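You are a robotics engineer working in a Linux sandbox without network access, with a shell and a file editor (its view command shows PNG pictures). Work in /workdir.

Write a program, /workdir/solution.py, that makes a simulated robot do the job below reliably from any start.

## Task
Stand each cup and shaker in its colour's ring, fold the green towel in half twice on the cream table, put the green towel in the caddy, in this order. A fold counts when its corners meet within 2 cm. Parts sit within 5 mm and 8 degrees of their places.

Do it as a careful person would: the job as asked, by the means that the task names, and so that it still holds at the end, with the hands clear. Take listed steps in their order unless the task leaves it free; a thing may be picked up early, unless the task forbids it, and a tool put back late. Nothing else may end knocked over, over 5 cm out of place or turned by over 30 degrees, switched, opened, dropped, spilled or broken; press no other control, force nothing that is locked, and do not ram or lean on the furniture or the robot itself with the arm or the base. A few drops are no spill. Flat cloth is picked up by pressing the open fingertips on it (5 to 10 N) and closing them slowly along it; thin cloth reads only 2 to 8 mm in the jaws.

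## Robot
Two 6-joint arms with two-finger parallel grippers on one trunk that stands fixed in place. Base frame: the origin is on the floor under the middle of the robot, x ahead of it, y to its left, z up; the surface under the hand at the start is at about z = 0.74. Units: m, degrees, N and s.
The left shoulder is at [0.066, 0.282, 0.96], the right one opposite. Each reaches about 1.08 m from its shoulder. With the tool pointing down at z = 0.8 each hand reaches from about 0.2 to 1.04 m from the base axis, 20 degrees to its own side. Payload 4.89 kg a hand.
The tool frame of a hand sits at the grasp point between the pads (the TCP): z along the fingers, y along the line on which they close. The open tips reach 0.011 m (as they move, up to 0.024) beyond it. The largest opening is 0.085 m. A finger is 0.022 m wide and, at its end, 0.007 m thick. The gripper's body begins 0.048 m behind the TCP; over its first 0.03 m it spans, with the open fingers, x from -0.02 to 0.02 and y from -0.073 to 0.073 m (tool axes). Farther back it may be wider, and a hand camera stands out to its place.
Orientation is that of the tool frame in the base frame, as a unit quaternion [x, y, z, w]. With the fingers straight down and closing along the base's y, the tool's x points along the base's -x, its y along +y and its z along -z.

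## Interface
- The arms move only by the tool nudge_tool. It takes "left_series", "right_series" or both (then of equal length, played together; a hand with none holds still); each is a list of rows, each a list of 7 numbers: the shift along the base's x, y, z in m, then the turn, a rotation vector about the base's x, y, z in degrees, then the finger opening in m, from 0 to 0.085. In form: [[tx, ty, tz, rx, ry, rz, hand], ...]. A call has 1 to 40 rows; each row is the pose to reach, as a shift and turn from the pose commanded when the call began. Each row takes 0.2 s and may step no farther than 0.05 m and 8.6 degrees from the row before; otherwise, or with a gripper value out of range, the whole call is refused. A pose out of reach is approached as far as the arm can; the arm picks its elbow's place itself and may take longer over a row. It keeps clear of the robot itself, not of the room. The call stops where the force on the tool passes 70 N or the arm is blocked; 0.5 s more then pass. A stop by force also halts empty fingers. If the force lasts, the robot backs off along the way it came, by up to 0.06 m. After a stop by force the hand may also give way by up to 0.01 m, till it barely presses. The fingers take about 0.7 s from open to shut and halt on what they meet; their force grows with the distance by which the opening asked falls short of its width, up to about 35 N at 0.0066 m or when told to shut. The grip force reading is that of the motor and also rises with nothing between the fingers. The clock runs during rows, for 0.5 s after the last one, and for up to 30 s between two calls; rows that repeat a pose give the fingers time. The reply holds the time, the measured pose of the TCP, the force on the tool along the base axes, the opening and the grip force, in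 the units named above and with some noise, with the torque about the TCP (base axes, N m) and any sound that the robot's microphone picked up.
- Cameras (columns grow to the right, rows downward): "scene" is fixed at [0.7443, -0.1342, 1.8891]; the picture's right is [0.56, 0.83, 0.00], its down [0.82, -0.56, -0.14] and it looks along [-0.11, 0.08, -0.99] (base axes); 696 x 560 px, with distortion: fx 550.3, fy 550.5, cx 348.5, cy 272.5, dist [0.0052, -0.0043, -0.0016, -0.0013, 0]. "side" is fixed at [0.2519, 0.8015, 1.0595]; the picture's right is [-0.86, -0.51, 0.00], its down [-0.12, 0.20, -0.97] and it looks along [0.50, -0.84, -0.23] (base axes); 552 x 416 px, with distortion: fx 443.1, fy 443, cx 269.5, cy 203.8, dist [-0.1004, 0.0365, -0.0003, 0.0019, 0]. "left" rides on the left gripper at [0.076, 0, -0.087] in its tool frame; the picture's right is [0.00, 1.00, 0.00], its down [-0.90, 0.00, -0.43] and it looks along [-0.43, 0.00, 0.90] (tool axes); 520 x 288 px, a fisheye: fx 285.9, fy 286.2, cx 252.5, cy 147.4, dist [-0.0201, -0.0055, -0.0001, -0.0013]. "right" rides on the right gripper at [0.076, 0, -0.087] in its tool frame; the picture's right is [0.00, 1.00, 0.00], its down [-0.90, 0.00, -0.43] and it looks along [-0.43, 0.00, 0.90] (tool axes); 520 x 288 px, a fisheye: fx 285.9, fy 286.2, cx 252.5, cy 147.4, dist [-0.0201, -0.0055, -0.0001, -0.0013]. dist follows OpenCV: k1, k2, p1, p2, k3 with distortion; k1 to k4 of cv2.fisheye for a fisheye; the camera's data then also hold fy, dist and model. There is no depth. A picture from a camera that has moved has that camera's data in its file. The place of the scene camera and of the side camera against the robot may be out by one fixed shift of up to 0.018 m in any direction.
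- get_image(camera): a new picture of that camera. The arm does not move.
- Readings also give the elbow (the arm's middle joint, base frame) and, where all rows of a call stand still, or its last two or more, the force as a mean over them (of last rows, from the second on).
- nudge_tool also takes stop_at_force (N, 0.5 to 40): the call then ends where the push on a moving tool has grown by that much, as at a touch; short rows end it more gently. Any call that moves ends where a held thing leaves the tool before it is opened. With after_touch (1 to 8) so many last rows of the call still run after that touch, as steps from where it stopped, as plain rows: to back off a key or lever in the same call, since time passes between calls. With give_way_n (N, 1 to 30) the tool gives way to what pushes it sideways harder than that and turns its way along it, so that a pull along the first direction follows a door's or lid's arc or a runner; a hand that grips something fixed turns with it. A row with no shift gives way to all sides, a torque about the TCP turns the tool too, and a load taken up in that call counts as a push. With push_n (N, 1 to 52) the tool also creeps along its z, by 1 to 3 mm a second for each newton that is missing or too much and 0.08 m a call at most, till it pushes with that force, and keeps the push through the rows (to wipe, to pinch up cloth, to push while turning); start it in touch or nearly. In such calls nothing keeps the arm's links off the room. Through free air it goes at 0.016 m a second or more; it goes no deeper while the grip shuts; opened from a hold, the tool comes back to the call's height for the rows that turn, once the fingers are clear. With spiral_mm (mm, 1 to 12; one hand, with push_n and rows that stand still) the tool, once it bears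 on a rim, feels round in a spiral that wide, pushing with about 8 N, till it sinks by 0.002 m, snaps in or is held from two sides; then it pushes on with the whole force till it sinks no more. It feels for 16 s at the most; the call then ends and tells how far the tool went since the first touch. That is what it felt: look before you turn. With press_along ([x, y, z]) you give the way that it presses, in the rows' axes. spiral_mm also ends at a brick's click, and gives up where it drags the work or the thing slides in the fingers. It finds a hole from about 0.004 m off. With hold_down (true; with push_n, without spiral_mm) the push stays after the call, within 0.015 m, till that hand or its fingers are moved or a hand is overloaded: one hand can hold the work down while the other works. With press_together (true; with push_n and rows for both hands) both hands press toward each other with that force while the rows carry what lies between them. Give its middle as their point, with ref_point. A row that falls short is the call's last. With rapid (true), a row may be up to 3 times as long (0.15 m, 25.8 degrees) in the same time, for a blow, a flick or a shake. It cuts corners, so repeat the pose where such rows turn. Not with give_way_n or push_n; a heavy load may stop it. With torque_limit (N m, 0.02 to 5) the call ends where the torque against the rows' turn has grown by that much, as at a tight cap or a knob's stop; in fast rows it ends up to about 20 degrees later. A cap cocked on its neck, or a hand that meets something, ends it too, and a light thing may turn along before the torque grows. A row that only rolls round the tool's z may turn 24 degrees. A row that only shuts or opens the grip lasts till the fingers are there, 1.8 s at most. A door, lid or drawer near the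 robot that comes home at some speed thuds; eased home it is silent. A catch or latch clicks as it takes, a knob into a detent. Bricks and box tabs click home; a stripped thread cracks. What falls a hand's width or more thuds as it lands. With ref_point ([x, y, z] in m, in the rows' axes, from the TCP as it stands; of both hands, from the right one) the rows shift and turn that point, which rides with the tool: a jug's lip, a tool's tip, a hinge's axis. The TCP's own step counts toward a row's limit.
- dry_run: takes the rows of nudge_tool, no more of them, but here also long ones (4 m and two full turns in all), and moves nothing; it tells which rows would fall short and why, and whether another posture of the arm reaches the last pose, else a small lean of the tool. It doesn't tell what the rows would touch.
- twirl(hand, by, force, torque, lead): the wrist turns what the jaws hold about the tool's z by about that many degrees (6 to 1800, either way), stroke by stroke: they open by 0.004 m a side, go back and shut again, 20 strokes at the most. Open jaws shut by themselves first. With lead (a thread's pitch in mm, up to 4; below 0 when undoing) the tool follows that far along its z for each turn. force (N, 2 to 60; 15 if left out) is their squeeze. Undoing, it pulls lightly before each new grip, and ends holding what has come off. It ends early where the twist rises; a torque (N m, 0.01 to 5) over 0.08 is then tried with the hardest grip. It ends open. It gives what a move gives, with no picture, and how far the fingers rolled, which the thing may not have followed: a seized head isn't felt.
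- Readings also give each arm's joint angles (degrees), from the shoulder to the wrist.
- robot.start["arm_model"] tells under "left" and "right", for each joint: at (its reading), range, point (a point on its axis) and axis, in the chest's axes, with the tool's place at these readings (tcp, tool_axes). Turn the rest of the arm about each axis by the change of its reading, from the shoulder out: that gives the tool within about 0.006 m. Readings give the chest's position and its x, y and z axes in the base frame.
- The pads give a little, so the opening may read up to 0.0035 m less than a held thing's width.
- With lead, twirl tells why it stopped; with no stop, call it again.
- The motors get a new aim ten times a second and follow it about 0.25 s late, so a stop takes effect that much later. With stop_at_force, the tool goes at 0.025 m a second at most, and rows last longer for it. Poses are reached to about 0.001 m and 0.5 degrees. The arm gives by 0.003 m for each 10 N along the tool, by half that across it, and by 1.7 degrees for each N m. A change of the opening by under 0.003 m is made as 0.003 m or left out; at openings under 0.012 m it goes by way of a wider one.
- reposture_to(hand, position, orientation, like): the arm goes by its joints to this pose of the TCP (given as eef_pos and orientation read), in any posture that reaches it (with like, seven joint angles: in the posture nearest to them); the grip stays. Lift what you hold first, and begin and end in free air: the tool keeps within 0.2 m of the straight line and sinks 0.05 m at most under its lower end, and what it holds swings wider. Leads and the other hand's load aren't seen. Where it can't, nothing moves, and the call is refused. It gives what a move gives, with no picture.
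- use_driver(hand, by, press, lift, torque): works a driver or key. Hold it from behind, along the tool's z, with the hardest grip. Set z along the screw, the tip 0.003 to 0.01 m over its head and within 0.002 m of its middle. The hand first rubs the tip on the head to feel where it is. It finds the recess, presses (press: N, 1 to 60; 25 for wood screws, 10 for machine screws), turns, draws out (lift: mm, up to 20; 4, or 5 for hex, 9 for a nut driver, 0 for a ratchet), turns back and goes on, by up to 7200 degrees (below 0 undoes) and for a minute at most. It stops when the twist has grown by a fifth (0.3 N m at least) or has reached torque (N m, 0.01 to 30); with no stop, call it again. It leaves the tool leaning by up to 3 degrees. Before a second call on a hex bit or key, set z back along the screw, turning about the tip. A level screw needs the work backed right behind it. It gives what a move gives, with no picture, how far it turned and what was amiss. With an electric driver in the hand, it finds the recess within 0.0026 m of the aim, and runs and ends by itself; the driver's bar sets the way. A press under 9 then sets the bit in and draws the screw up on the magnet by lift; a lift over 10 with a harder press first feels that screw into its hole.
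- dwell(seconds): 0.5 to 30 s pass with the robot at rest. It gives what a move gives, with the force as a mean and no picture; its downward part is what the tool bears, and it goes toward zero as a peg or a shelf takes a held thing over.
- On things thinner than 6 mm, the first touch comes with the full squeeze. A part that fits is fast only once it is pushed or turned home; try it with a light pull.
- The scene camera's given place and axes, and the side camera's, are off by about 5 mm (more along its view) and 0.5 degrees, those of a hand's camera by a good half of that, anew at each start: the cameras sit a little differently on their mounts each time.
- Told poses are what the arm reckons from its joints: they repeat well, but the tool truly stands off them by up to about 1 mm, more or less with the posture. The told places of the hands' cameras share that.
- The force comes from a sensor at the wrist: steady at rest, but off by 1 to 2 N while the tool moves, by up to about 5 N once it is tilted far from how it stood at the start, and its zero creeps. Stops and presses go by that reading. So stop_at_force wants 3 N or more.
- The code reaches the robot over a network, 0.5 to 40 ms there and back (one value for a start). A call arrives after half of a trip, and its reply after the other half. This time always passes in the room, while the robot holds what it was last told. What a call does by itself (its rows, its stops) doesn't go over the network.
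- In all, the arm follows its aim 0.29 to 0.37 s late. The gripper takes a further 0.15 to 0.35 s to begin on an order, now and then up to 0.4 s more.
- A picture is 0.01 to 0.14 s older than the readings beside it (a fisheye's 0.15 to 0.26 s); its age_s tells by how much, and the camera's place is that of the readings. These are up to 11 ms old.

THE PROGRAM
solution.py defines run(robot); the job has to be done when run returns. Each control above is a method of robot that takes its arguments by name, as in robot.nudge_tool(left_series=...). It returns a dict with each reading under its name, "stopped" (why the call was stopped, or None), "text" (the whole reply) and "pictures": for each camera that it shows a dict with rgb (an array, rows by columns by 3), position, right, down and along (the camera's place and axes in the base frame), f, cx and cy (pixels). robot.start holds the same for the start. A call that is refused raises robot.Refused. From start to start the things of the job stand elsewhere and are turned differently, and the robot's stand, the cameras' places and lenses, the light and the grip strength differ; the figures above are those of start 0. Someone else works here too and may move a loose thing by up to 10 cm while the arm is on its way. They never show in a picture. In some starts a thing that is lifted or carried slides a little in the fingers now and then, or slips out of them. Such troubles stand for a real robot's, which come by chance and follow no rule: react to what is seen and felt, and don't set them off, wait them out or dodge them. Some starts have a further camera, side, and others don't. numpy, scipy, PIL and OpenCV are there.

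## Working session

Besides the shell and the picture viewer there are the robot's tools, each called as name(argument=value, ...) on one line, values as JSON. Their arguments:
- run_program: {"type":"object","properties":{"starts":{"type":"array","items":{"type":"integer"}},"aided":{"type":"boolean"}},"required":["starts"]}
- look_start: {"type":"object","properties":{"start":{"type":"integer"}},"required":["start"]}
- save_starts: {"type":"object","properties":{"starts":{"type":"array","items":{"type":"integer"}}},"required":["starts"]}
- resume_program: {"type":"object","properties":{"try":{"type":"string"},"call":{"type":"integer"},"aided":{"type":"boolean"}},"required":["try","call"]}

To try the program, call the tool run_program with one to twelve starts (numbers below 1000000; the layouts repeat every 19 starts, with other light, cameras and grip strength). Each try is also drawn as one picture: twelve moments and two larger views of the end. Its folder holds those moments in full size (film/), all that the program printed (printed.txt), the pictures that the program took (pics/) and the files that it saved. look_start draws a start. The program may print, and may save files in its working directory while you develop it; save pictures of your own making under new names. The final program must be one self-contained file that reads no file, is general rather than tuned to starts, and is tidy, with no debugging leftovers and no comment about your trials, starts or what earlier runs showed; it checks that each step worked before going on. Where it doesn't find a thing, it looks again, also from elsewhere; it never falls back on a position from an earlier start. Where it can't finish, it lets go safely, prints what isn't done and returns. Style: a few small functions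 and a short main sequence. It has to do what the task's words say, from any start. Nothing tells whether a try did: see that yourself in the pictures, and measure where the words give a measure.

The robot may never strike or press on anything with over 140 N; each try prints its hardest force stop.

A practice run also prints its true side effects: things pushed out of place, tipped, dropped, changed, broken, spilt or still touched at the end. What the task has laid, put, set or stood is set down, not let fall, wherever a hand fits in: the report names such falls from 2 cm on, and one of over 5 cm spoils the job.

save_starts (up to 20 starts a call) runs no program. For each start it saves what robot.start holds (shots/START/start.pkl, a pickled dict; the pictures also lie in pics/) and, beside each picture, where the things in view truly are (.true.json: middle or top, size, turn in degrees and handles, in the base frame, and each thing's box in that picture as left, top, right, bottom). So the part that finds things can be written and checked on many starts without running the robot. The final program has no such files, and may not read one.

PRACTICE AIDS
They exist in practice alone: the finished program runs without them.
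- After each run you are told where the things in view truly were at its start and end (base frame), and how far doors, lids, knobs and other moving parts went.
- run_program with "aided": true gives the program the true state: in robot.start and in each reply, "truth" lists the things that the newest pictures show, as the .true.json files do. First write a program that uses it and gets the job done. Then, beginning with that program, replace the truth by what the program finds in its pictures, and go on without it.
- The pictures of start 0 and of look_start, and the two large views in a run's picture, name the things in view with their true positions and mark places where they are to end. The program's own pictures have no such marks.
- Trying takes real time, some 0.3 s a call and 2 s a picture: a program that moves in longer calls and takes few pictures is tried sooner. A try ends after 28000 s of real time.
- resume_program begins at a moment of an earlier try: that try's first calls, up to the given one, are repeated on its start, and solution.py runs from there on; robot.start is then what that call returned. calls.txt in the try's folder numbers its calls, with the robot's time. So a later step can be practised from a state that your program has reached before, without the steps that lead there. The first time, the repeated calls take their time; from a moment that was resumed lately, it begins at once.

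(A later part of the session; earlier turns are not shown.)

```bash
cd /workdir && ls && wc -l src/*.py && cat build.sh && cat src/towel.py
```

```text
build.sh
calib011.pkl
claim
crop.py
f2.py
f2b.py
head.py
hook0.py
hook9.py
hookn.py
hookp.py
hookq.py
hookr.py
hooks.py
hooks2.py
hookt.py
last.sh
lib.py
mont.py
pc.py
pics
runs
shots
shots.py
solution.py
src
start0
starts.py
sumlog.py
t_cad.py
t_cell.py
t_close.py
t_close2.py
t_col.py
t_crop.py
t_crop2.py
t_dbg.py
t_dims.py
t_dims2.py
t_edge.py
t_end.py
t_fake.py
t_find.py
t_find2.py
t_find3.py
t_fing.py
t_flat.py
t_hand.py
t_hand2.py
t_hollow.py
t_hue.py
t_m.py
t_mid.py
t_o.py
t_pin.py
t_plan.py
t_prof.py
t_reach.py
t_rel.py
t_ring.py
t_s9.py
t_seat.py
t_skew.py
t_spine.py
t_start.py
t_stripe.py
t_table.py
t_tail.py
t_time.py
t_trail.py
t_v9.py
t_width.py
t_x.py
truth.txt
tu.py
tw.py
v
    67 src/caddy.py
    84 src/cloth.py
   113 src/cloth_old.py
    75 src/cloth_v3.py
    93 src/cloth_v4.py
    92 src/cloth_v5.py
   241 src/core.py
    59 src/dev.py
    46 src/exp1.py
    46 src/exp10.py
    69 src/exp11.py
    86 src/exp12.py
    45 src/exp13.py
    54 src/exp14.py
    60 src/exp2.py
   100 src/exp3.py
    44 src/exp4.py
    41 src/exp5.py
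    41 src/exp6.py
    60 src/exp7.py
    40 src/exp8.py
    64 src/exp9.py
    55 src/full.py
   228 src/handle.py
   217 src/handle_v1.py
    17 src/main.py
    43 src/move.py
    18 src/p1.py
    15 src/p2.py
    20 src/p3.py
    17 src/p4.py
     6 src/p5.py
   228 src/pieces.py
   199 src/pieces_v1.py
    31 src/plan.py
    19 src/px.py
    23 src/res.py
   140 src/room.py
   141 src/room_v1.py
   405 src/towel.py
   283 src/towel_old.py
   372 src/towel_v2.py
   416 src/towel_v3.py
   348 src/towel_v4.py
   410 src/towel_v5.py
     8 src/tr.py
   240 src/vision.py
  5519 total
#!/bin/bash
cd /workdir; F=""; for f in "$@"; do F="$F src/$f.py"; done; cat $F > solution.py; python3 -c "import ast;ast.parse(open('solution.py').read())" && date


# ---------------------------------------------------------------- holding the towel

PRESS = 7.0
TIP_INSET = 0.042
EDGE_INSET = 0.014
FLAP = 0.05
CLEAN_TIP = 0.6


@dataclass(frozen=True, eq=False)
class Pinch:
    """Where the fingers meet on the cloth, and the bearing from there into it, across which they close."""
    xy: np.ndarray
    inward: float
    opening: float = 0.052
    yaw: float = 0.0
    splay: float = 45.0

    def suited(self, hand, aim):
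        """The pinch with the wrist set so that it has room to bring the cloth round to that bearing."""
        best = facing(hand, self.xy) - wrap(aim - self.inward) / 2
        return replace(self, yaw=self.inward + 180 * np.round((best - self.inward) / 180))

    def pose(self, height):
        return pose(self.xy, TABLE_Z + tip_reach(self.opening) + height, self.yaw, self.opening)

    def possible(self, room, hand):
        floor = 0.012 if room.in_caddy(self.xy) else 0.006
        return risk(hand, self.pose(floor)[None], room.table, room.clouds())[0] < 3


def corner_pinch(outline, tip):
    return Pinch(tip + TIP_INSET * outline.inward(tip), bearing(outline.inward(tip)))


def edge_pinch(spot, inward, opening=0.048):
    """The pinch that raises a pleat square to the edge at that spot."""
    return Pinch(spot + EDGE_INSET * unit(inward), bearing(inward), opening, bearing(inward), 0.0)


def holding(room):
    return [h for h in HANDS if room.at[h][6] == 0 and room.width(h) > 0.0005]


def poise(room, pinches):
    if not all(p.possible(room, h) for h, p in pinches.items()):
        raise Mishap("the towel lies where it cannot be pinched")
    room.move({h: [opened(over(room.at[h]), p.opening), p.pose(0.14)] for h, p in pinches.items()})
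    if any(norm(room.at[h][:3] - p.pose(0.14)[:3]) > 0.01 for h, p in pinches.items()):
        raise Mishap("the arms were stopped on their way")
    room.pinches.update(pinches)


def press(room, pinches, force=PRESS):
    """Lowers the open fingertips until each hand presses on the cloth with about that force."""
    room.move({h: [p.pose(0.025)] for h, p in pinches.items()}, hold=2)
    free = {h: room.force(h)[2] for h in pinches}
    room.move({h: [p.pose(0.0)] for h, p in pinches.items()}, step=0.005, stop_at_force=5)
    for _ in range(12):
        excess = {h: room.force(h)[2] - free[h] - force for h in pinches}
        if max(map(abs, excess.values())) < 1.8:
            return
        room.move({h: [raised(room.at[h], 0.0004 * e)] for h, e in excess.items()})


def nip(room, pinches):
    """Presses the open fingertips on the towel, closes them slowly along it as their reach grows, and lifts a little."""
    press(room, pinches)
    ends = np.append(np.linspace(max(p.opening for p in pinches.values()), 0.013, 5)[1:], 0)
    widths = {h: np.append(p.opening, ends) for h, p in pinches.items()}
    rises = {h: tip_reach((w[1:] + w[:-1]) / 2) - tip_reach(w[0]) for h, w in widths.items()}
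    room.move({h: [opened(raised(room.at[h], z), w) for z, w in zip(rises[h], ends)] for h in pinches})
    room.move({h: [raised(room.at[h], 0.015)] for h in pinches}, step=0.02)


def pinch(room, pinches):
    """Gets hold of the towel with each of {hand: Pinch}."""
    poise(room, pinches)
    for _ in range(3):
        nip(room, pinches)
        pinches = {h: replace(p, xy=p.xy + 0.006 * heading(p.inward), opening=min(p.opening + 0.01, FULL_OPEN))
                   for h, p in pinches.items() if h not in holding(room)}
        if not pinches:
            return
    raise Mishap("the towel was not caught")


def hold_pose(room, hand, xy, z, inward, lean=(0.0, 0.0)):
    """The pose in which the cloth leaves that hand at the bearing inward."""
    middle, grip = facing(hand, xy), room.pinches[hand]
    return pose(xy, z, middle + np.clip(wrap(grip.yaw + inward - grip.inward - middle), -158, 158), 0, lean)


def abreast(way):
    """The bearing from the right hand to the left when they stand in a line across that way."""
    return (way + 90) % 180


def inward_of(hand, way, splay):
    """The bearing of the cloth from a hand of a pair that goes that way: toward the other hand, and back by splay."""
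    to_other = abreast(way) + 180 * (hand == "left")
    return to_other + splay * np.sign(wrap(way + 180 - to_other))


def pair(room, centre, z, span, way, lean=0.0):
    """Both hands side by side about that centre, set to go that way and leaning into it."""
    return {h: hold_pose(room, h, centre + SIDE[h] * span / 2 * heading(abreast(way)), z,
                         inward_of(h, way, room.pinches[h].splay), lean * heading(way)) for h in HANDS}


def span_of(room):
    return norm(room.at["left"][:2] - room.at["right"][:2])


def carry(room, *stages, **options):
    """Moves through the stages, each {hand: pose}, and checks that the towel stays in the fingers."""
    held = holding(room)
    paths = {h: [eased(h, stage[h], room.table) for stage in stages] for h in stages[0]}
    for _ in range(4):
        stop = room.move(paths, **options)
        if holding(room) != held:
            raise Mishap("the towel slipped")
        if "left the tool" not in (stop or ""):
            return stop
        left = min(sum(norm(q[:3] - path[-1][:3]) < norm(room.at[h][:3] - path[-1][:3]) for q in path) for h, path in paths.items())
        paths = {h: path[-max(left, 1):] for h, path in paths.items()}
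    return stop


def lift(room, z):
    if any(room.at[h][2] < z - 0.01 for h in holding(room)):
        carry(room, {h: raised(room.at[h], max(z - room.at[h][2], 0)) for h in holding(room)})


def trailing(hang, height=0.011, run_up=0.1):
    """Points (how far back, z) that draw cloth which hangs that far over the table, without slack, till the fingertips are at that height."""
    down = np.linspace(0.0, hang - height, 8)
    down = np.append(-0.03, down) if run_up else down
    ahead = hang * (1 - np.minimum(1 - down / hang, 1) ** 1.7) + run_up * np.sqrt(ramp(down, -0.03, down[-1]))
    return list(zip(ahead[-1] - ahead, TABLE_Z + tip_reach(0) + hang - down))


def release(room, hands, z=0.775, opening=0.02):
    """Sets down what these hands hold of the towel and draws them back along the fingers."""
    if any(room.at[h][2] > z + 0.003 for h in hands):
        room.move({h: [raised(room.at[h], min(z - room.at[h][2], 0))] for h in hands}, step=0.02, stop_at_force=8)
    room.grip(hands, opening)
    backs = {h: shifted(room.at[h], rotation(room.at[h]).apply([0, 0, -0.05])) for h in hands}
    room.move({h: [q, eased(h, pose(q, max(q[2], TRAVEL_Z), q[5], opening), room.table)] for h, q in backs.items()})


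def lay(room, stages):
    """Hangs the towel between the hands at the first stage, lets it come to rest and draws it through the others."""
    lift(room, stages[0]["left"][2] - 0.12)
    turn_abreast(room, stages[0])
    room.robot.dwell(seconds=0.5)
    carry(room, *stages[1:], step=0.03)


def stretch(room, centre, z, span, way):
    """Lifts the towel between the hands and parts them till it is taut, by that span at most; returns how far."""
    lift(room, z - 0.12)
    turn_abreast(room, pair(room, centre, z, min(span_of(room), 0.8 * span), way))
    carry(room, pair(room, centre, z, span, way), step=0.003, stop_at_force=3)
    return span_of(room)


def turn_abreast(room, goal):
    """Brings both hands to their goals while their line turns and changes its length evenly."""
    ends = [np.array([poses["right"], poses["left"]]) for poses in (room.at, goal)]
    lines = [(bearing(q[1] - q[0]), norm(q[1, :2] - q[0, :2])) for q in ends]
    stages = []
    for t in (0.25, 0.5, 0.75, 1.0):
        q, (way, length) = ((1 - t) * np.array(a) + t * np.array(b) for a, b in (ends, lines))
        q[:, :2] = q[:, :2].mean(axis=0) + np.outer((-0.5, 0.5), length * heading(way))
        stages.append(dict(right=q[0], left=q[1]))
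    carry(room, *stages)


# ---------------------------------------------------------------- spreading the towel

def lane(room):
    """The y of the middle of the free strip between the caddy and the board."""
    x, y = room.grid.xy[:, 0, 0], room.grid.xy[0, :, 1]
    free = room.clearance()[abs(x - room.table[0] - 0.065) < 0.12].min(axis=0)
    return y[np.argmax(np.minimum(free, 0.21) - 0.2 * abs(y - room.caddy.centre[1] - 0.42))]


def look_at_towel(room, xy, hands=HANDS):
    xy = np.clip(xy, (0.33, room.table[1] - 0.2), room.table + (0.2, 0.35))
    room.move({h: [over(room.at[h]), eased(h, pose(xy + (0, SIDE[h] * 0.17), 1.06, -90 * SIDE[h]), room.table)] for h in hands})
    return outline_in(room, room.look(*hands))


def outline_in(room, views, z=TABLE_Z + 0.002):
    room.note_flat_things(views)
    shakers = [piece.cloud() for piece in room.others() if piece.colour == "green"]
    return Outline([view.without(shakers) for view in views], room.table, z)


def find_towel(room):
    return look_at_towel(room, outline_in(room, room.overview()).centre)


def pinch_a_tip(room, outline):
    """Pinches the likeliest corner that a hand can get at, or else any part of the towel."""
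    inner = outline.points[np.argsort(norm(outline.points - outline.centre))[::200]]
    for grip in [corner_pinch(outline, tip) for tip in outline.tips()] + [Pinch(xy, 0.0) for xy in inner]:
        for hand in sorted(HANDS, key=lambda h: norm(shoulder(h)[:2] - grip.xy)):
            grip = grip.suited(hand, grip.inward)
            if grip.possible(room, hand):
                room.park(OTHER[hand])
                return pinch(room, {hand: grip})
    raise Failed("the towel is out of reach")


def take_tail(room, hand):
    """Hangs the towel from this hand, trails it over the table and pinches its far tip with the other."""
    side, other = SIDE[hand], OTHER[hand]
    x, y = max(room.table[0] - 0.22, 0.42), np.clip(lane(room), -0.08, 0.0)
    end, path = 0.42, trailing(DIAGONAL - TIP_INSET - 0.016, 0.2)
    for _ in range(3):
        stages = [{hand: hold_pose(room, hand, (x, y + side * (end - back)), z, -90 * side)} for back, z in path]
        room.go(other, over(room.at[other]), eased(other, pose((x, y - side * 0.45), 1.0, 90 * side), room.table))
        lift(room, 1.15)
        carry(room, {hand: hold_pose(room, hand, (x, y), 1.33, -90 * side)}, stages[0])
        carry(room, *stages[1:], step=0.035)
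        outline = look_at_towel(room, (x, y - side * 0.03), [other])
        tip = outline.rim[np.argmax(norm(outline.rim - room.at[hand][:2] - (0, 0.12 * side)))]
        if end > 0.3 and norm(tip - room.at[hand][:2]) < 0.27:
            end, path = 0.2, trailing(0.34, 0.04)
        elif outline.squareness(tip) > CLEAN_TIP:
            break
    pinch(room, {other: corner_pinch(outline, tip).suited(other, 90 * side)})


def take_diagonal(room):
    """From one hand's hold on the towel, gets hold of two opposite corners."""
    hand, span = holding(room)[0], DIAGONAL - 2 * TIP_INSET - 0.02
    for _ in range(4):
        take_tail(room, hand)
        room.pinches = {h: replace(p, splay=0.0) for h, p in room.pinches.items()}
        centre = np.array([max(room.table[0] - 0.22, 0.45), lane(room)])
        if stretch(room, centre, 0.97, span, 180) > span - 0.015:
            return
        carry(room, pair(room, centre, 0.85, span_of(room) - 0.03, 180))
        release(room, [hand], 0.85)
        hand = OTHER[hand]
    raise Mishap("the towel is tangled")


def ear_near(outline, spot):
    return max(outline.tips(), key=lambda tip: outline.squareness(tip) - 4 * norm(tip - spot))


def take_short_edge(room):
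    """Lays the towel doubled along the held diagonal, and moves one hand to the corner that then lies on top."""
    end, span = np.array([max(room.table[0] - 0.28, 0.43), max(lane(room), -0.1)]), span_of(room)
    for attempt in range(3):
        lay(room, [pair(room, end + (back, 0), z, span, 180) for back, z in trailing(0.27, 0.035)])
        outline = outline_in(room, room.look("scene"))
        keeper = "left" if outline.stripe_bearing(end + (0.08, 0)) < 0 else "right"
        spot = end + (0.26, 0.1 * SIDE[keeper])
        ear = ear_near(outline, spot)
        if outline.squareness(ear) - 4 * norm(ear - spot) > CLEAN_TIP - 0.25:
            break
    other = OTHER[keeper]
    release(room, [other], 0.8)
    outline = look_at_towel(room, ear, [other])
    ear = ear_near(outline, ear)
    along = turned(outline.inward(ear), 45 * SIDE[other])
    room.pinches[keeper] = replace(room.pinches[keeper], splay=45.0)
    pinch(room, {other: edge_pinch(ear + FLAP * turned(along, -90 * SIDE[other]), along).suited(other, -90 * SIDE[other])})


def lay_flat(room, span):
    """Lays the towel out, away from the robot, from the held ends of a short edge; returns where its middle lies."""
    centre = np.array([max(room.table[0] - 0.115, 0.62), lane(room)])
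    hang = LONG - FLAP - 0.015
    lay(room, [pair(room, centre + (hang - LONG / 2 - back, 0), z, span, 0) for back, z in trailing(hang)])
    release(room, HANDS)
    return centre


def spread(room):
    """Lays the towel out from any state, by way of a diagonal."""
    pinch_a_tip(room, find_towel(room))
    take_diagonal(room)
    take_short_edge(room)
    return lay_flat(room, stretch(room, np.array([0.5, lane(room)]), 1.0, SHORT - 0.03, 0) - 0.012)


def turn_over(room, outline):
    """Lays the spread towel out again, from the end that faces the robot."""
    tips = outline.near_corners()
    if norm(tips["left"] - tips["right"]) < 0.6 * SHORT:
        raise Mishap("the towel lies in a heap")
    along = unit(tips["left"] - tips["right"])
    pinch(room, {h: edge_pinch(tips[h] - FLAP * across(along), -SIDE[h] * along) for h in HANDS})
    return lay_flat(room, span_of(room))


def lay_out(room):
    """Spreads the towel and turns it over until it lies flat, but for the flap where it was held; returns its outline."""
    outline = look_at_towel(room, spread(room))
    for _ in range(4):
        outline = look_at_towel(room, turn_over(room, outline))
        gaps, errors = outline.flaws(LONG, SHORT)
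        if gaps.max() < 0.0105 and abs(errors + (FLAP + 0.004, 0, FLAP + 0.004, 0)).max() < 0.014:
            return outline
    raise Mishap("the towel does not come to lie flat")


# ---------------------------------------------------------------- folding the towel and putting it away

SIZES = ((LONG, SHORT), (SHORT, LONG / 2), (LONG / 2, SHORT / 2))
FOLD_WAYS = (315, 0)
FOLD_LEANS = (30, 50)
FOLD_OPENINGS = (0.048, 0.051)


def halving_line(outline, folds):
    """Where the line that halves the towel meets its left and its right edge."""
    sides = outline.long_sides()
    if folds:
        return {h: side.mean(axis=0) for h, side in sides.items()}
    ends = np.array([near + LONG / 2 * unit(far - near) for near, far in sides.values()])
    middle = ends.mean(axis=0)
    stripes = heading(np.mean([outline.stripe_bearing(middle + 0.55 * (end - middle)) % 180 for end in ends]))
    return {h: middle + dot(end - middle, stripes) * stripes for h, end in zip(sides, ends)}


def fold(room, outline, folds):
    """Lifts the towel, folded that often so far, by the ends of its halving line, and trails both halves onto the table."""
    spots = halving_line(outline, folds)
    pinch(room, {h: edge_pinch(spots[h], spots[OTHER[h]] - spots[h], FOLD_OPENINGS[folds]) for h in HANDS})
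    way, half, span = FOLD_WAYS[folds], SIZES[folds][0] / 2, span_of(room)
    centre = np.array([max(room.table[0] - 0.12, 0.56) - 0.08 * folds, lane(room)])
    hang = half - 0.015
    lay(room, [pair(room, centre + (hang - half / 2 - back) * heading(way), z, span, way, FOLD_LEANS[folds])
               for back, z in trailing(hang)])
    release(room, HANDS)
    outline = look_at_towel(room, centre)
    check_fold(outline, folds + 1)
    return outline


def check_fold(outline, folds):
    """The layers lie on each other if their common outline is the rectangle that so many folds make."""
    gaps, errors = outline.flaws(*SIZES[folds])
    if gaps.max() > 0.016 or errors.max() > 0.0105 or errors.min() < -0.015:
        raise Mishap("the towel's corners do not meet")


def stow(room, outline):
    """Draws the folded towel by its closed corner over the caddy's wall into the compartment."""
    corners, half, inset = outline.corners(), np.array(SIZES[2][::-1]) * (0.5, -0.5), 0.02
    way = room.caddy.yaw + bearing(half)
    lead = np.argmax(corners @ heading(-45))
    inward = unit(unit(corners[(lead + 1) % 4] - corners[lead]) + unit(corners[lead - 1] - corners[lead]))
    aim = bearing(inward) + wrap(way - bearing(corners[lead] - corners[lead - 2]))
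    room.park("left")
    pinch(room, {"right": Pinch(corners[lead] + inset * inward, bearing(inward), 0.06).suited("right", aim)})
    end = room.caddy.world(COMPARTMENT + half) + (0.006 - inset) * heading(way)
    carry(room, *({"right": hold_pose(room, "right", end - back * heading(way), z, aim)}
                  for back, z in ((0.37, 0.84), (0.12, 0.84), (0, 0.785))), step=0.02)
    release(room, ["right"], 0.785)


def check_stowed(room):
    views = look_around(room, room.caddy.world(COMPARTMENT), 0.28, [0])
    outline = outline_in(room, views or room.overview(), CADDY_FLOOR + 0.006)
    outside = abs(turned(outline.rim - room.caddy.centre, -room.caddy.yaw) - COMPARTMENT) - COMPARTMENT_HALF
    gaps, errors = outline.flaws(*SIZES[2])
    if outside.max() > 0.018 or gaps.max() > 0.028 or errors.max() > 0.028 or outline.area < 0.85 * np.prod(SIZES[2]):
        raise Mishap("the towel does not lie folded in the caddy")


def let_go_of_towel(room):
    """Sets down whatever the hands hold of the towel, in the middle of the table."""
    held = holding(room)
    if held:
        by = np.array([max(room.table[0] - 0.15, 0.5), lane(room)]) - np.mean([room.at[h][:2] for h in held], axis=0)
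        room.move({h: [over(room.at[h]), shifted(over(room.at[h]), by)] for h in held})
        release(room, held, 0.8)


def put_towel_away(room):
    """Lays the towel out, folds it twice and stows it; begins again when a step fails."""
    for _ in range(8):
        try:
            outline = lay_out(room)
            for folds in (0, 1):
                outline = fold(room, outline, folds)
            locate_caddy(room)
            stow(room, outline)
            check_stowed(room)
            room.stowed = True
            return
        except Mishap as mishap:
            print("Trying again:", mishap)
            let_go_of_towel(room)
    raise Failed("the towel could not be folded and stowed")
```

```bash
cd /workdir && cat src/cloth.py && cat src/main.py
```

```text
# ---------------------------------------------------------------- seeing the towel

LONG, SHORT = 0.472, 0.333
DIAGONAL = np.hypot(LONG, SHORT)


def filled(green):
    return cv2.morphologyEx(green.astype(np.uint8), cv2.MORPH_CLOSE, disc(6))


class Outline:
    """The towel's shape on the table, as all the views together leave it."""

    def __init__(self, views, table, z=TABLE_Z + 0.002):
        self.grid = grid = Grid(table, TABLE_HALF + 0.02, 0.002)
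        clear, like = (np.array([grid.view(v.picture, image(v), z) for v in views])
                       for image in (lambda v: v.clear, lambda v: v.likeness("towel")))
        hidden = clear < 0.99
        nearest = np.argmin([norm(grid.xy - v.picture["position"][:2]) for v in views] + 9 * hidden, axis=0)
        self.green = np.take_along_axis(like * ~hidden, nearest[None], axis=0)[0]
        patches = filled(self.green > 0.5)
        for green, unknown in zip(like, hidden):
            patches &= cv2.dilate(filled((green > 0.3) | unknown), disc(2))
        contours = cv2.findContours(patches, cv2.RETR_EXTERNAL, cv2.CHAIN_APPROX_NONE)[0]
        if not contours or max(map(cv2.contourArea, contours)) * grid.cell ** 2 < 0.002:
            raise Mishap("the towel is not in view")
        contour = max(contours, key=cv2.contourArea)
        self.mask = cv2.drawContours(np.zeros_like(patches), [contour], -1, 1, -1)
        self.rim = grid.xy[contour[:, 0, 1], contour[:, 0, 0]]
        self.points = grid.xy[self.mask > 0]
        self.area = len(self.points) * grid.cell ** 2
        self.centre = self.points.mean(axis=0)

    def inward(self, tip):
        return unit(self.points[norm(self.points - tip) < 0.045].mean(axis=0) - tip)

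    def squareness(self, tip):
        """Up to 1, how much that tip looks like a corner of the towel that lies flat and free."""
        around = Grid((0, 0), 0.04, 0.002).xy.reshape(-1, 2)
        around = around[norm(around) < 0.04]
        inside = unit(around) @ self.inward(tip) > np.sqrt(0.5)
        spots = tip + around - 0.003 * self.inward(tip)
        return np.where(inside, self.grid.read(self.green, spots), -self.grid.read(self.mask, spots)).sum() / inside.sum()

    def tips(self):
        """The points that stick out, those most like a free corner first."""
        tips = np.unique(self.rim[np.argmax(heading(np.arange(0, 360, 10)) @ self.rim.T, axis=1)], axis=0)
        return sorted(tips, key=lambda tip: -self.squareness(tip) - 2 * norm(tip - self.centre))

    def stripe_bearing(self, xy):
        """Which way, from -90 to 90, the stripes run around that point."""
        gx, gy = np.gradient(cv2.GaussianBlur(self.green, (0, 0), 1.0)) * cv2.erode(self.mask, disc(3))
        near = norm(self.grid.xy - xy) < 0.07
        return bearing([(gy * gy - gx * gx)[near].sum(), -2 * (gx * gy)[near].sum()]) / 2

    def corners(self):
        """Where its four straight sides meet, counterclockwise and starting with a longer side."""
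        body = self.grid.xy[cv2.morphologyEx(self.mask, cv2.MORPH_OPEN, disc(14)) > 0]
        box = cv2.boxPoints(cv2.minAreaRect((body if len(body) else self.rim).astype(np.float32))).astype(float)
        box = np.roll(box, int(norm(box[1] - box[0]) < norm(box[2] - box[1])), axis=0)
        normals, levels = [], []
        for a, b in zip(box, np.roll(box, -1, axis=0)):
            along, inside = (self.rim - a) @ unit(b - a), (self.rim - a) @ across(unit(b - a))
            side = self.rim[(abs(inside - 0.02) < 0.03) & (abs(along - norm(b - a) / 2) < 0.38 * norm(b - a))]
            line = cv2.fitLine(1000 * (side if len(side) > 9 else np.array([a, b])), cv2.DIST_L1, 0, 0.01, 0.01).ravel()
            normals.append(across(line[:2]))
            levels.append(normals[-1] @ line[2:] / 1000 - np.sign(normals[-1] @ (self.centre - a)) * self.grid.cell / 2)
        return np.array([np.linalg.lstsq([normals[i - 1], normals[i]], [levels[i - 1], levels[i]])[0] for i in range(4)], float)

    def flaws(self, long, short):
        """How much is missing at each corner, and by how much each side differs from that of such a rectangle."""
        corners = self.corners()
        return cKDTree(self.points).query(corners)[0], norm(np.roll(corners, -1, axis=0) - corners) - (long, short, long, short)

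    def near_corners(self):
        """The corners, left and right, of the end that faces the robot."""
        return {h: self.rim[np.argmax(self.rim @ heading(180 - 45 * SIDE[h]))] for h in HANDS}

    def long_sides(self):
        """The longer sides, left and right, each as its near and its far corner."""
        sides = sorted(self.corners().reshape(2, 2, 2), key=lambda side: -side[:, 1].sum())
        return {h: side[np.argsort(side[:, 0])] for h, side in zip(HANDS, sides)}


# ---------------------------------------------------------------- the job

def run(robot):
    room = Room(robot)
    try:
        stand_pieces(room)
        put_towel_away(room)
        check_rings(room)
    except (Failed, Mishap) as trouble:
        print("Stopped:", trouble)
    let_go_of_towel(room)
    room.park(*HANDS)
    undone = [f"the {piece.name} is not in its ring" for piece in PIECES if piece.name not in room.placed]
    undone += [] if room.stowed else ["the towel is not folded and in the caddy"]
    print("Not done: " + "; ".join(undone) if undone else "Done.")
```

```bash
cd /workdir && cat src/core.py src/move.py src/plan.py src/room.py
```

```text
"""Stands the cups and shakers in their rings, folds the towel twice and lays it in the caddy."""
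from collections import Counter
from copy import copy
from dataclasses import dataclass, replace

import cv2
import numpy as np
from scipy import ndimage
from scipy.optimize import linear_sum_assignment
from scipy.spatial import cKDTree
from scipy.spatial.transform import Rotation as Rot

HANDS = ("left", "right")
SIDE = {"left": 1.0, "right": -1.0}
OTHER = {"left": "right", "right": "left"}
UP = np.array([0.0, 0.0, 1.0])
TABLE_Z = 0.74
TABLE_HALF = np.array([0.4, 0.6])
FULL_OPEN = 0.085


class Failed(Exception):
    """A step did not work and cannot be repaired."""


class Mishap(Exception):
    """A step did not work and can be begun again."""


def norm(v):
    return np.linalg.norm(v, axis=-1)


def unit(v):
    v = np.asarray(v, float)
    return v / np.maximum(norm(v), 1e-12)[..., None]


def dot(a, b):
    return (a * b).sum(axis=-1)


def heading(degrees):
    return np.stack([np.cos(np.radians(degrees)), np.sin(np.radians(degrees))], axis=-1)


def bearing(v):
    return np.degrees(np.arctan2(np.asarray(v)[..., 1], np.asarray(v)[..., 0]))


def wrap(degrees, period=360.0):
    return (degrees + period / 2) % period - period / 2


def across(v):
    return np.stack([-v[..., 1], v[..., 0]], axis=-1)


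def turned(xy, degrees):
    xy, (c, s) = np.asarray(xy, float), heading(degrees)
    return c * xy + s * across(xy)


def at_height(xy, z):
    xy = np.asarray(xy, float)[..., :2]
    return np.concatenate([xy, np.broadcast_to(z, xy.shape[:-1])[..., None]], axis=-1)


# ---------------------------------------------------------------- arms
# A pose is [x, y, z, lean_x, lean_y, yaw, opening]: the tool hangs straight down, is turned by
# yaw about the vertical, and then its wrist leans toward (lean_x, lean_y) by that many degrees.

DOWN = Rot.from_quat([0, 1, 0, 0])


def pose(xy, z, yaw=0.0, opening=FULL_OPEN, lean=(0.0, 0.0)):
    return np.array([xy[0], xy[1], z, lean[0], lean[1], yaw, opening], float)


def leaning(lean):
    return Rot.from_rotvec(at_height(across(lean), 0.0), degrees=True)


def rotation(q):
    return leaning(q[..., 3:5]) * Rot.from_rotvec(q[..., 5:6] * UP, degrees=True) * DOWN


def pose_of(position, turn, opening, near_yaw=0.0):
    back = -turn.apply(UP)
    lean = unit(back[..., :2]) * np.degrees(np.arccos(np.clip(back[..., 2:], -1, 1)))
    yaw = near_yaw + wrap(bearing((leaning(-lean) * turn).apply([-1, 0, 0])) - near_yaw)
    return np.concatenate([position, lean, np.stack(np.broadcast_arrays(yaw, opening), axis=-1)], axis=-1)


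def shifted(q, by):
    q = q.copy()
    q[..., :np.shape(by)[-1]] += by
    return q


def raised(q, by):
    return shifted(q, np.multiply.outer(by, UP))


def opened(q, opening):
    q = q.copy()
    q[..., 6] = opening
    return q


def tip_reach(opening):
    """How far the fingertips stand beyond the TCP."""
    return np.sqrt(0.0575 ** 2 - (opening / 2 - 0.0055) ** 2) - 0.033


class Rig:
    """Moves both arms through lists of poses and keeps track of where they were sent."""

    def __init__(self, robot):
        self.robot = robot
        self.reply = robot.start
        self.at = {h: pose((0, 0), 0, opening=min(robot.start[h + "_width"], FULL_OPEN)) for h in HANDS}
        self.at = {h: self.measured(h) for h in HANDS}

    def measured(self, hand):
        turn = Rot.from_quat(self.reply[hand + "_orientation"])
        return pose_of(self.reply[hand + "_eef_pos"], turn, self.at[hand][6], self.at[hand][5])

    def width(self, hand):
        return self.reply[hand + "_width"]

    def force(self, hand):
        return np.array(self.reply.get(hand + "_mean force", self.reply[hand + "_force"]))

    def move(self, paths, step=0.048, hold=0, **options):
        """Plays {hand: [poses]} together; returns why it ended early, or None."""
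        hands = list(paths)
        last, rows = np.array([self.at[h] for h in hands]), []
        for i in range(max(len(path) for path in paths.values())):
            goal = np.array([paths[h][min(i, len(paths[h]) - 1)] for h in hands])
            d = goal - last
            n = max(norm(d[:, :3]).max() / step, np.hypot(norm(d[:, 3:5]), 1.3 * d[:, 5]).max() / 8.3, 1)
            n = int(np.ceil(n - 1e-6))
            rows += [last + d * k / n for k in range(1, n + 1)]
            last = goal
        rows += rows[-1:] * hold
        while rows:
            swing = [abs(row - rows[0])[:, 3:6].sum(axis=1).max() for row in rows[:40]]
            count = next((i for i, s in enumerate(swing) if s > 160), len(swing))
            stop = self.play(hands, np.array(rows[:count]), options)
            if stop:
                return stop
            rows = rows[count:]
        return None

    def play(self, hands, rows, options):
        series = {}
        for i, h in enumerate(hands):
            turns = (rotation(rows[:, i]) * rotation(self.at[h]).inv()).as_rotvec(degrees=True)
            series[h + "_series"] = np.column_stack(
                [rows[:, i, :3] - self.at[h][:3], turns, np.clip(rows[:, i, 6], 0, FULL_OPEN)]).tolist()
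        try:
            self.reply = self.robot.nudge_tool(**series, **options)
        except self.robot.Refused as refusal:
            return f"refused: {refusal}"
        stop = self.reply["stopped"]
        for i, h in enumerate(hands):
            self.at[h] = rows[np.argmin(norm(rows[:, i, :3] - self.reply[h + "_eef_pos"])) if stop else -1, i].copy()
            self.at[h][6] = rows[-1, i, 6]
            real = self.measured(h)
            off = norm(real[:3] - self.at[h][:3])
            if off > 0.008 or (rotation(real) * rotation(self.at[h]).inv()).magnitude() > 0.07:
                stop = stop or "fell short"
            if stop or (off > 0.0007 and norm(self.force(h)) < 3):
                self.at[h] = real
        return stop

    def go(self, hand, *path, **options):
        return self.move({hand: path}, **options)

    def grip(self, hands, opening):
        self.move({h: [opened(self.at[h], opening)] for h in hands})

    def pictures(self, *cameras):
        self.reply = self.robot.dwell(seconds=0.5)
        return [self.robot.get_image(camera=camera)["pictures"][camera] for camera in cameras]


def hand_spheres(opening):
    """Spheres (x, y, z, radius in the tool frame) that enclose fingers, palm, camera and wrist."""
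    half, tip = opening / 2, tip_reach(opening)
    finger = [(x, half + r, tip - back, r) for x in (-0.007, 0.007)
              for back, r in ((0.004, 0.004), (0.016, 0.005), (0.03, 0.007))]
    finger += [(0, half + 0.013, tip - 0.046, 0.015), (0, 0.03 + 0.55 * half, -0.068, 0.021)]
    body = [(0, 0, -0.09, 0.04), (0, 0, -0.14, 0.042), (0, 0, -0.19, 0.046), (0, 0, -0.255, 0.06),
            (0.082, 0, -0.1, 0.027), (0.05, 0, -0.12, 0.025)]
    return np.array(finger + [(x, -y, z, r) for x, y, z, r in finger] + body)


def shoulder(hand):
    return np.array([0.06, SIDE[hand] * 0.42, 0.96])


def arm_shape(hand, poses):
    """For each pose: the spheres of hand and wrist, their radii, the reach left and the last joint's angle."""
    axes = rotation(poses).as_matrix()
    wrist = poses[:, :3] - 0.242 * axes[:, :, 2]
    out = (wrist - shoulder(hand))[:, :2]
    swing = bearing(out) + SIDE[hand] * np.degrees(np.arcsin(np.minimum(0.134 / norm(out), 1)))
    lateral = at_height(across(heading(swing)), 0.0)
    ahead = unit(np.cross(axes[:, :, 2], lateral))
    knee = wrist - 0.1 * ahead
    forearm = knee + SIDE[hand] * 0.127 * lateral
    local = hand_spheres(poses[0, 6])
    centres = np.concatenate([poses[:, None, :3] + np.einsum("nij,kj->nki", axes, local[:, :3]),
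                              np.stack([knee, forearm, forearm + SIDE[hand] * 0.02 * lateral], axis=1)], axis=1)
    roll = np.degrees(np.arccos(np.clip(-dot(axes[:, :, 0], ahead), -1, 1)))
    return (centres, np.append(local[:, 3], [0.06, 0.06, 0.05]), 0.817 - norm(forearm - shoulder(hand)),
            np.maximum(roll, abs(poses[:, 5] - swing)))


IMPOSSIBLE = 10.0


def risk(hand, poses, table, clouds=()):
    """A cost for each pose: 0 with room to spare all round, IMPOSSIBLE or more where it cannot be taken."""
    centres, radii, reach, roll = arm_shape(hand, poses)
    x, y, z = np.moveaxis(centres - at_height(table, TABLE_Z), -1, 0)
    walls = (np.minimum(TABLE_HALF[0] - x, y + TABLE_HALF[1]) - radii).min(axis=1)
    floor = (z - radii - 0.08 * (y > TABLE_HALF[1])).min(axis=1)
    margins = [(walls - 0.005) / 0.06, floor / 0.004, (reach - 0.004) / 0.035, (0.655 - reach) / 0.025, (168 - roll) / 20]
    for tree, wanted in clouds:
        margins.append((tree.query(centres, distance_upper_bound=0.1)[0] - radii).min(axis=1) / wanted)
    lack = np.clip(1 - np.array(margins), 0, 5)
    return (lack ** 2).sum(axis=0) + IMPOSSIBLE * (lack > 1).any(axis=0)


def facing(hand, xy):
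    """The yaw at which the last joint of that arm is in the middle of its range."""
    out = np.asarray(xy)[..., :2] - shoulder(hand)[:2]
    return bearing(out) + SIDE[hand] * np.degrees(np.arcsin(np.minimum(0.134 / norm(out), 1)))


# ---------------------------------------------------------------- getting about

TRAVEL_Z = 0.905


def over(q):
    return raised(q, np.maximum(TRAVEL_Z - q[..., 2], 0))


def route(start, goal, table):
    """Up, away from the walls, across and down."""
    def inside(q):
        xy = np.minimum(np.maximum(q[:2], table + (-1, 0.19 - TABLE_HALF[1])), table + (TABLE_HALF[0] - 0.17, 1))
        return shifted(q, xy - q[:2])
    if abs(goal[5] - start[5]) < 10 and norm(goal[:2] - start[:2]) < 0.05:
        return [goal]
    return [over(start), inside(over(start)), inside(over(goal)), over(goal), goal]


LEANS = np.array([(0, 0)] + [tilt * heading(a) for tilt in range(5, 70, 5) for a in range(0, 360, 15)])


def eased(hand, q, table, clouds=()):
    """The pose with as much more lean as the arm needs to reach it and to keep off the walls."""
    poses = np.tile(q, (len(LEANS), 1))
    poses[:, 3:5] += LEANS
    return poses[np.argmin(risk(hand, poses, table, clouds) + 0.012 * norm(LEANS) + IMPOSSIBLE * (norm(poses[:, 3:5]) > 66))]


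def rest_pose(hand, table):
    return pose((0.42, table[1] + {"left": 0.48, "right": -0.32}[hand]), 1.0)


def view_pose(hand, target, distance, yaw, table):
    """A safe pose from which the hand's camera has the target in the clear part of its picture."""
    leans = [(0, 0)] + [tilt * heading(a) for tilt in (10, 20, 30, 40) for a in range(0, 360, 30)]
    poses = np.array([pose(target, 0, yaw, FULL_OPEN, lean) for lean in leans])
    poses[:, :3] = target + rotation(poses).apply([0.15 * distance - 0.01, 0, -distance])
    poses[:, 5] = facing(hand, target) + np.clip(wrap(yaw - facing(hand, target)), -145, 145)
    cost = risk(hand, poses, table) + 0.01 * norm(poses[:, 3:5])
    return poses[np.argmin(cost)] if cost.min() < IMPOSSIBLE else None


# ---------------------------------------------------------------- planning grasps

PITCHES = np.arange(-120, 121, 7.5)
SPINS = np.arange(0, 360, 15)


def hover(q):
    """Where the hand waits before a grasp, with the piece in view."""
    return shifted(q, 0.085 * unit(UP - rotation(q).apply(UP)))


def grasps(hand, piece, slack, table, clouds, shunned=()):
    """For each pitch of the tool against the piece's axis: the best pose round that axis and its cost."""
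    angles = np.stack(np.meshgrid(SPINS, PITCHES), axis=-1).reshape(-1, 2)
    turns = piece.frame() * Rot.from_euler("ZY", angles, degrees=True) * DOWN
    width = 2 * piece.radius
    spots = piece.centre + 0.009 * piece.axis - (tip_reach(width) - 0.008) * turns.apply(UP)
    poses = pose_of(spots, turns, min(width + slack, FULL_OPEN), facing(hand, piece.centre))
    cost = np.full(len(poses), 10 * IMPOSSIBLE)
    fit = norm(poses[:, 3:5]) < 61
    q = poses[fit]
    stages = (q, opened(q, width), raised(q, 0.03), (q + hover(q)) / 2, hover(q), over(q), over(hover(q)))
    if fit.any():
        cost[fit] = np.max([risk(hand, stage, table, clouds) for stage in stages], axis=0)
        cost[fit] += (norm(q[:, 3:5]) / 110) ** 2 + (abs(q[:, 5] - facing(hand, piece.centre)) / 500) ** 2
    for failed in shunned:
        cost += 0.3 * (norm(poses[:, :3] - failed[:3]) < 0.02) * ((turns * rotation(failed).inv()).magnitude() < 0.5)
    best = np.arange(len(PITCHES)) * len(SPINS) + cost.reshape(len(PITCHES), -1).argmin(axis=1)
    return poses[best], cost[best]


# ---------------------------------------------------------------- what is where

class Room(Rig):
    """The robot with its cameras calibrated, and what is known about the things on the table."""

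    def __init__(self, robot):
        super().__init__(robot)
        pictures = robot.start["pictures"]
        self.table = find_table(pictures["scene"])
        self.white = table_colours(pictures, self.table)
        self.mount = {h: find_mount([pictures[h]], [self.measured(h)]) for h in HANDS}
        self.grid = Grid(self.table, TABLE_HALF + 0.02, 0.005)
        self.board = self.towel = np.zeros(self.grid.xy.shape[:2], bool)
        self.caddy = self.rings = None
        self.loose, self.placed, self.pinches, self.stowed = {}, set(), {}, False

    def look(self, *cameras):
        views = []
        for camera, picture in zip(cameras, self.pictures(*cameras)):
            hands = {h: opened(self.measured(h), min(self.width(h), FULL_OPEN)) for h in HANDS}
            if camera in HANDS:
                picture = mounted(picture, hands[camera], self.mount[camera])
            views.append(View(picture, self.white[camera], hands.values()))
        return views

    def travel(self, hand, goal):
        return self.go(hand, *route(self.at[hand], goal, self.table))

    def park(self, *hands):
        rests = {h: rest_pose(h, self.table) for h in hands}
        paths = {h: route(self.at[h], q, self.table) for h, q in rests.items() if norm(self.at[h][:3] - q[:3]) > 0.01}
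        if paths:
            self.move(paths)

    def overview(self):
        self.park(*HANDS)
        views = self.look("scene")
        self.note_flat_things(views)
        return views

    def note_flat_things(self, views):
        """Keeps track of where the towel and the board lie."""
        seen = sum(self.grid.view(view.picture, view.clear, TABLE_Z) for view in views) > 0.99
        teal = overhead(self.grid, views, lambda view: view.likeness("board") * view.clear, TABLE_Z + 0.008) > 0.45
        self.towel = towel_mask(self.grid, views, TABLE_Z + 0.005)
        self.board = np.where(seen & ~self.towel, ndimage.binary_opening(teal, iterations=3), self.board)

    def seated(self, piece):
        """The piece standing in its ring."""
        return replace(piece, sunk=PLATE_Z - CADDY_FLOOR).resting(self.caddy.world(RINGS[self.rings[piece.name]]), UP, PLATE_Z)

    def note(self, piece):
        self.forget(piece)
        if piece.tilt < 8 and norm((piece.centre - self.seated(piece).centre) * (1, 1, 0.5)) < 0.006:
            self.placed.add(piece.name)
        else:
            self.loose[piece.name] = replace(piece, sunk=0.0)

    def forget(self, piece):
        self.loose.pop(piece.name, None)
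        self.placed.discard(piece.name)

    def missing(self):
        return [piece for piece in PIECES if piece.name not in self.loose and piece.name not in self.placed]

    def others(self, piece=None):
        known = [*self.loose.values(), *(self.seated(p) for p in PIECES if p.name in self.placed)]
        return [other for other in known if piece is None or other.name != piece.name]

    def clouds(self, piece=None):
        """What a hand has to keep clear of while it handles that piece, and by how much."""
        others = [other.cloud() for other in self.others(piece)]
        return [(cKDTree(self.caddy.cloud()), 0.004)] + ([(cKDTree(np.vstack(others)), 0.012)] if others else [])

    def in_caddy(self, xy):
        return (abs(turned(xy - self.caddy.centre, -self.caddy.yaw)) < CADDY_HALF).all(axis=-1)

    def clearance(self, taken=False):
        """For each cell of the grid, how far it lies inside the free part of the table."""
        taken = taken | self.board | self.in_caddy(self.grid.xy) | (abs(self.grid.xy - self.table) > TABLE_HALF).any(axis=-1)
        return (ndimage.distance_transform_edt(~taken) - ndimage.distance_transform_edt(taken)) * self.grid.cell


def look_around(room, spot, distance=0.28, yaws=(-90, 0, 90)):
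    """Views of that spot from several sides, by the nearer hand."""
    hand = "left" if spot[1] > room.table[1] else "right"
    room.park(OTHER[hand])
    views = []
    for yaw in sorted(yaws, key=lambda yaw: yaw * np.sign(room.at[hand][5] + 1e-3), reverse=True):
        q = view_pose(hand, at_height(spot, TABLE_Z + 0.025), distance, yaw, room.table)
        if q is not None and not room.travel(hand, q):
            views += room.look(hand)
    return views


def locate_caddy(room):
    """Finds the caddy in the overview and measures it from near by."""
    for distance in (0.25, 0.3, 0.2):
        rough = find_caddy(room.overview(), Grid(room.table, TABLE_HALF, 0.004), np.arange(-180, 180, 6))
        views = look_around(room, rough.world(RINGS.mean(axis=0)), distance, [0])
        if views:
            room.caddy = find_caddy(views, Grid(rough.centre, 0.3, 0.004), rough.yaw + np.arange(-9, 10, 3))
            room.caddy, agreement = room.caddy.fitted([views[0].without([p.cloud() for p in room.others()])])
            if agreement > 0.6:
                room.rings = room.rings or room.caddy.ring_numbers(views[0])
                return
    raise Failed("the caddy's rings were not found")


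def search_spots(room, hint):
    """Where to look for missing pieces: near the hint, where the overview shows their colours, then everywhere."""
    if hint is not None:
        yield hint
    views = room.overview()
    area = ~room.towel & ~room.in_caddy(room.grid.xy) & (abs(room.grid.xy - room.table) < TABLE_HALF - 0.02).all(axis=-1)
    spots = [spot for p in room.missing() if p.colour in HUES for spot in likely_spots(p.colour, views, room.grid, area, 1)]
    if spots:
        yield from [np.median(spots, axis=0), *spots]
    yield from (room.table + (x, y) for y in (0.42, 0.14, -0.14, -0.42) for x in (-0.22, 0.0, 0.22))


def locate_pieces(room, hint):
    """Looks until it is known where every cup and shaker is."""
    visited = []
    for spot in search_spots(room, hint) if room.missing() else ():
        if any(norm(spot - other) < 0.06 for other in visited):
            continue
        visited.append(spot)
        views = look_around(room, spot)
        low, high = np.maximum(spot - 0.25, room.table - TABLE_HALF), np.minimum(spot + 0.25, room.table + TABLE_HALF)
        for piece in room.missing() if views else ():
            score, found = find_piece(piece, views, Grid((low + high) / 2, (high - low) / 2, 0.005), room.others())
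            if score > 0.25:
                room.note(found)
        if not room.missing():
            return
    if room.missing():
        raise Failed("not found: " + ", ".join(piece.name for piece in room.missing()))
```

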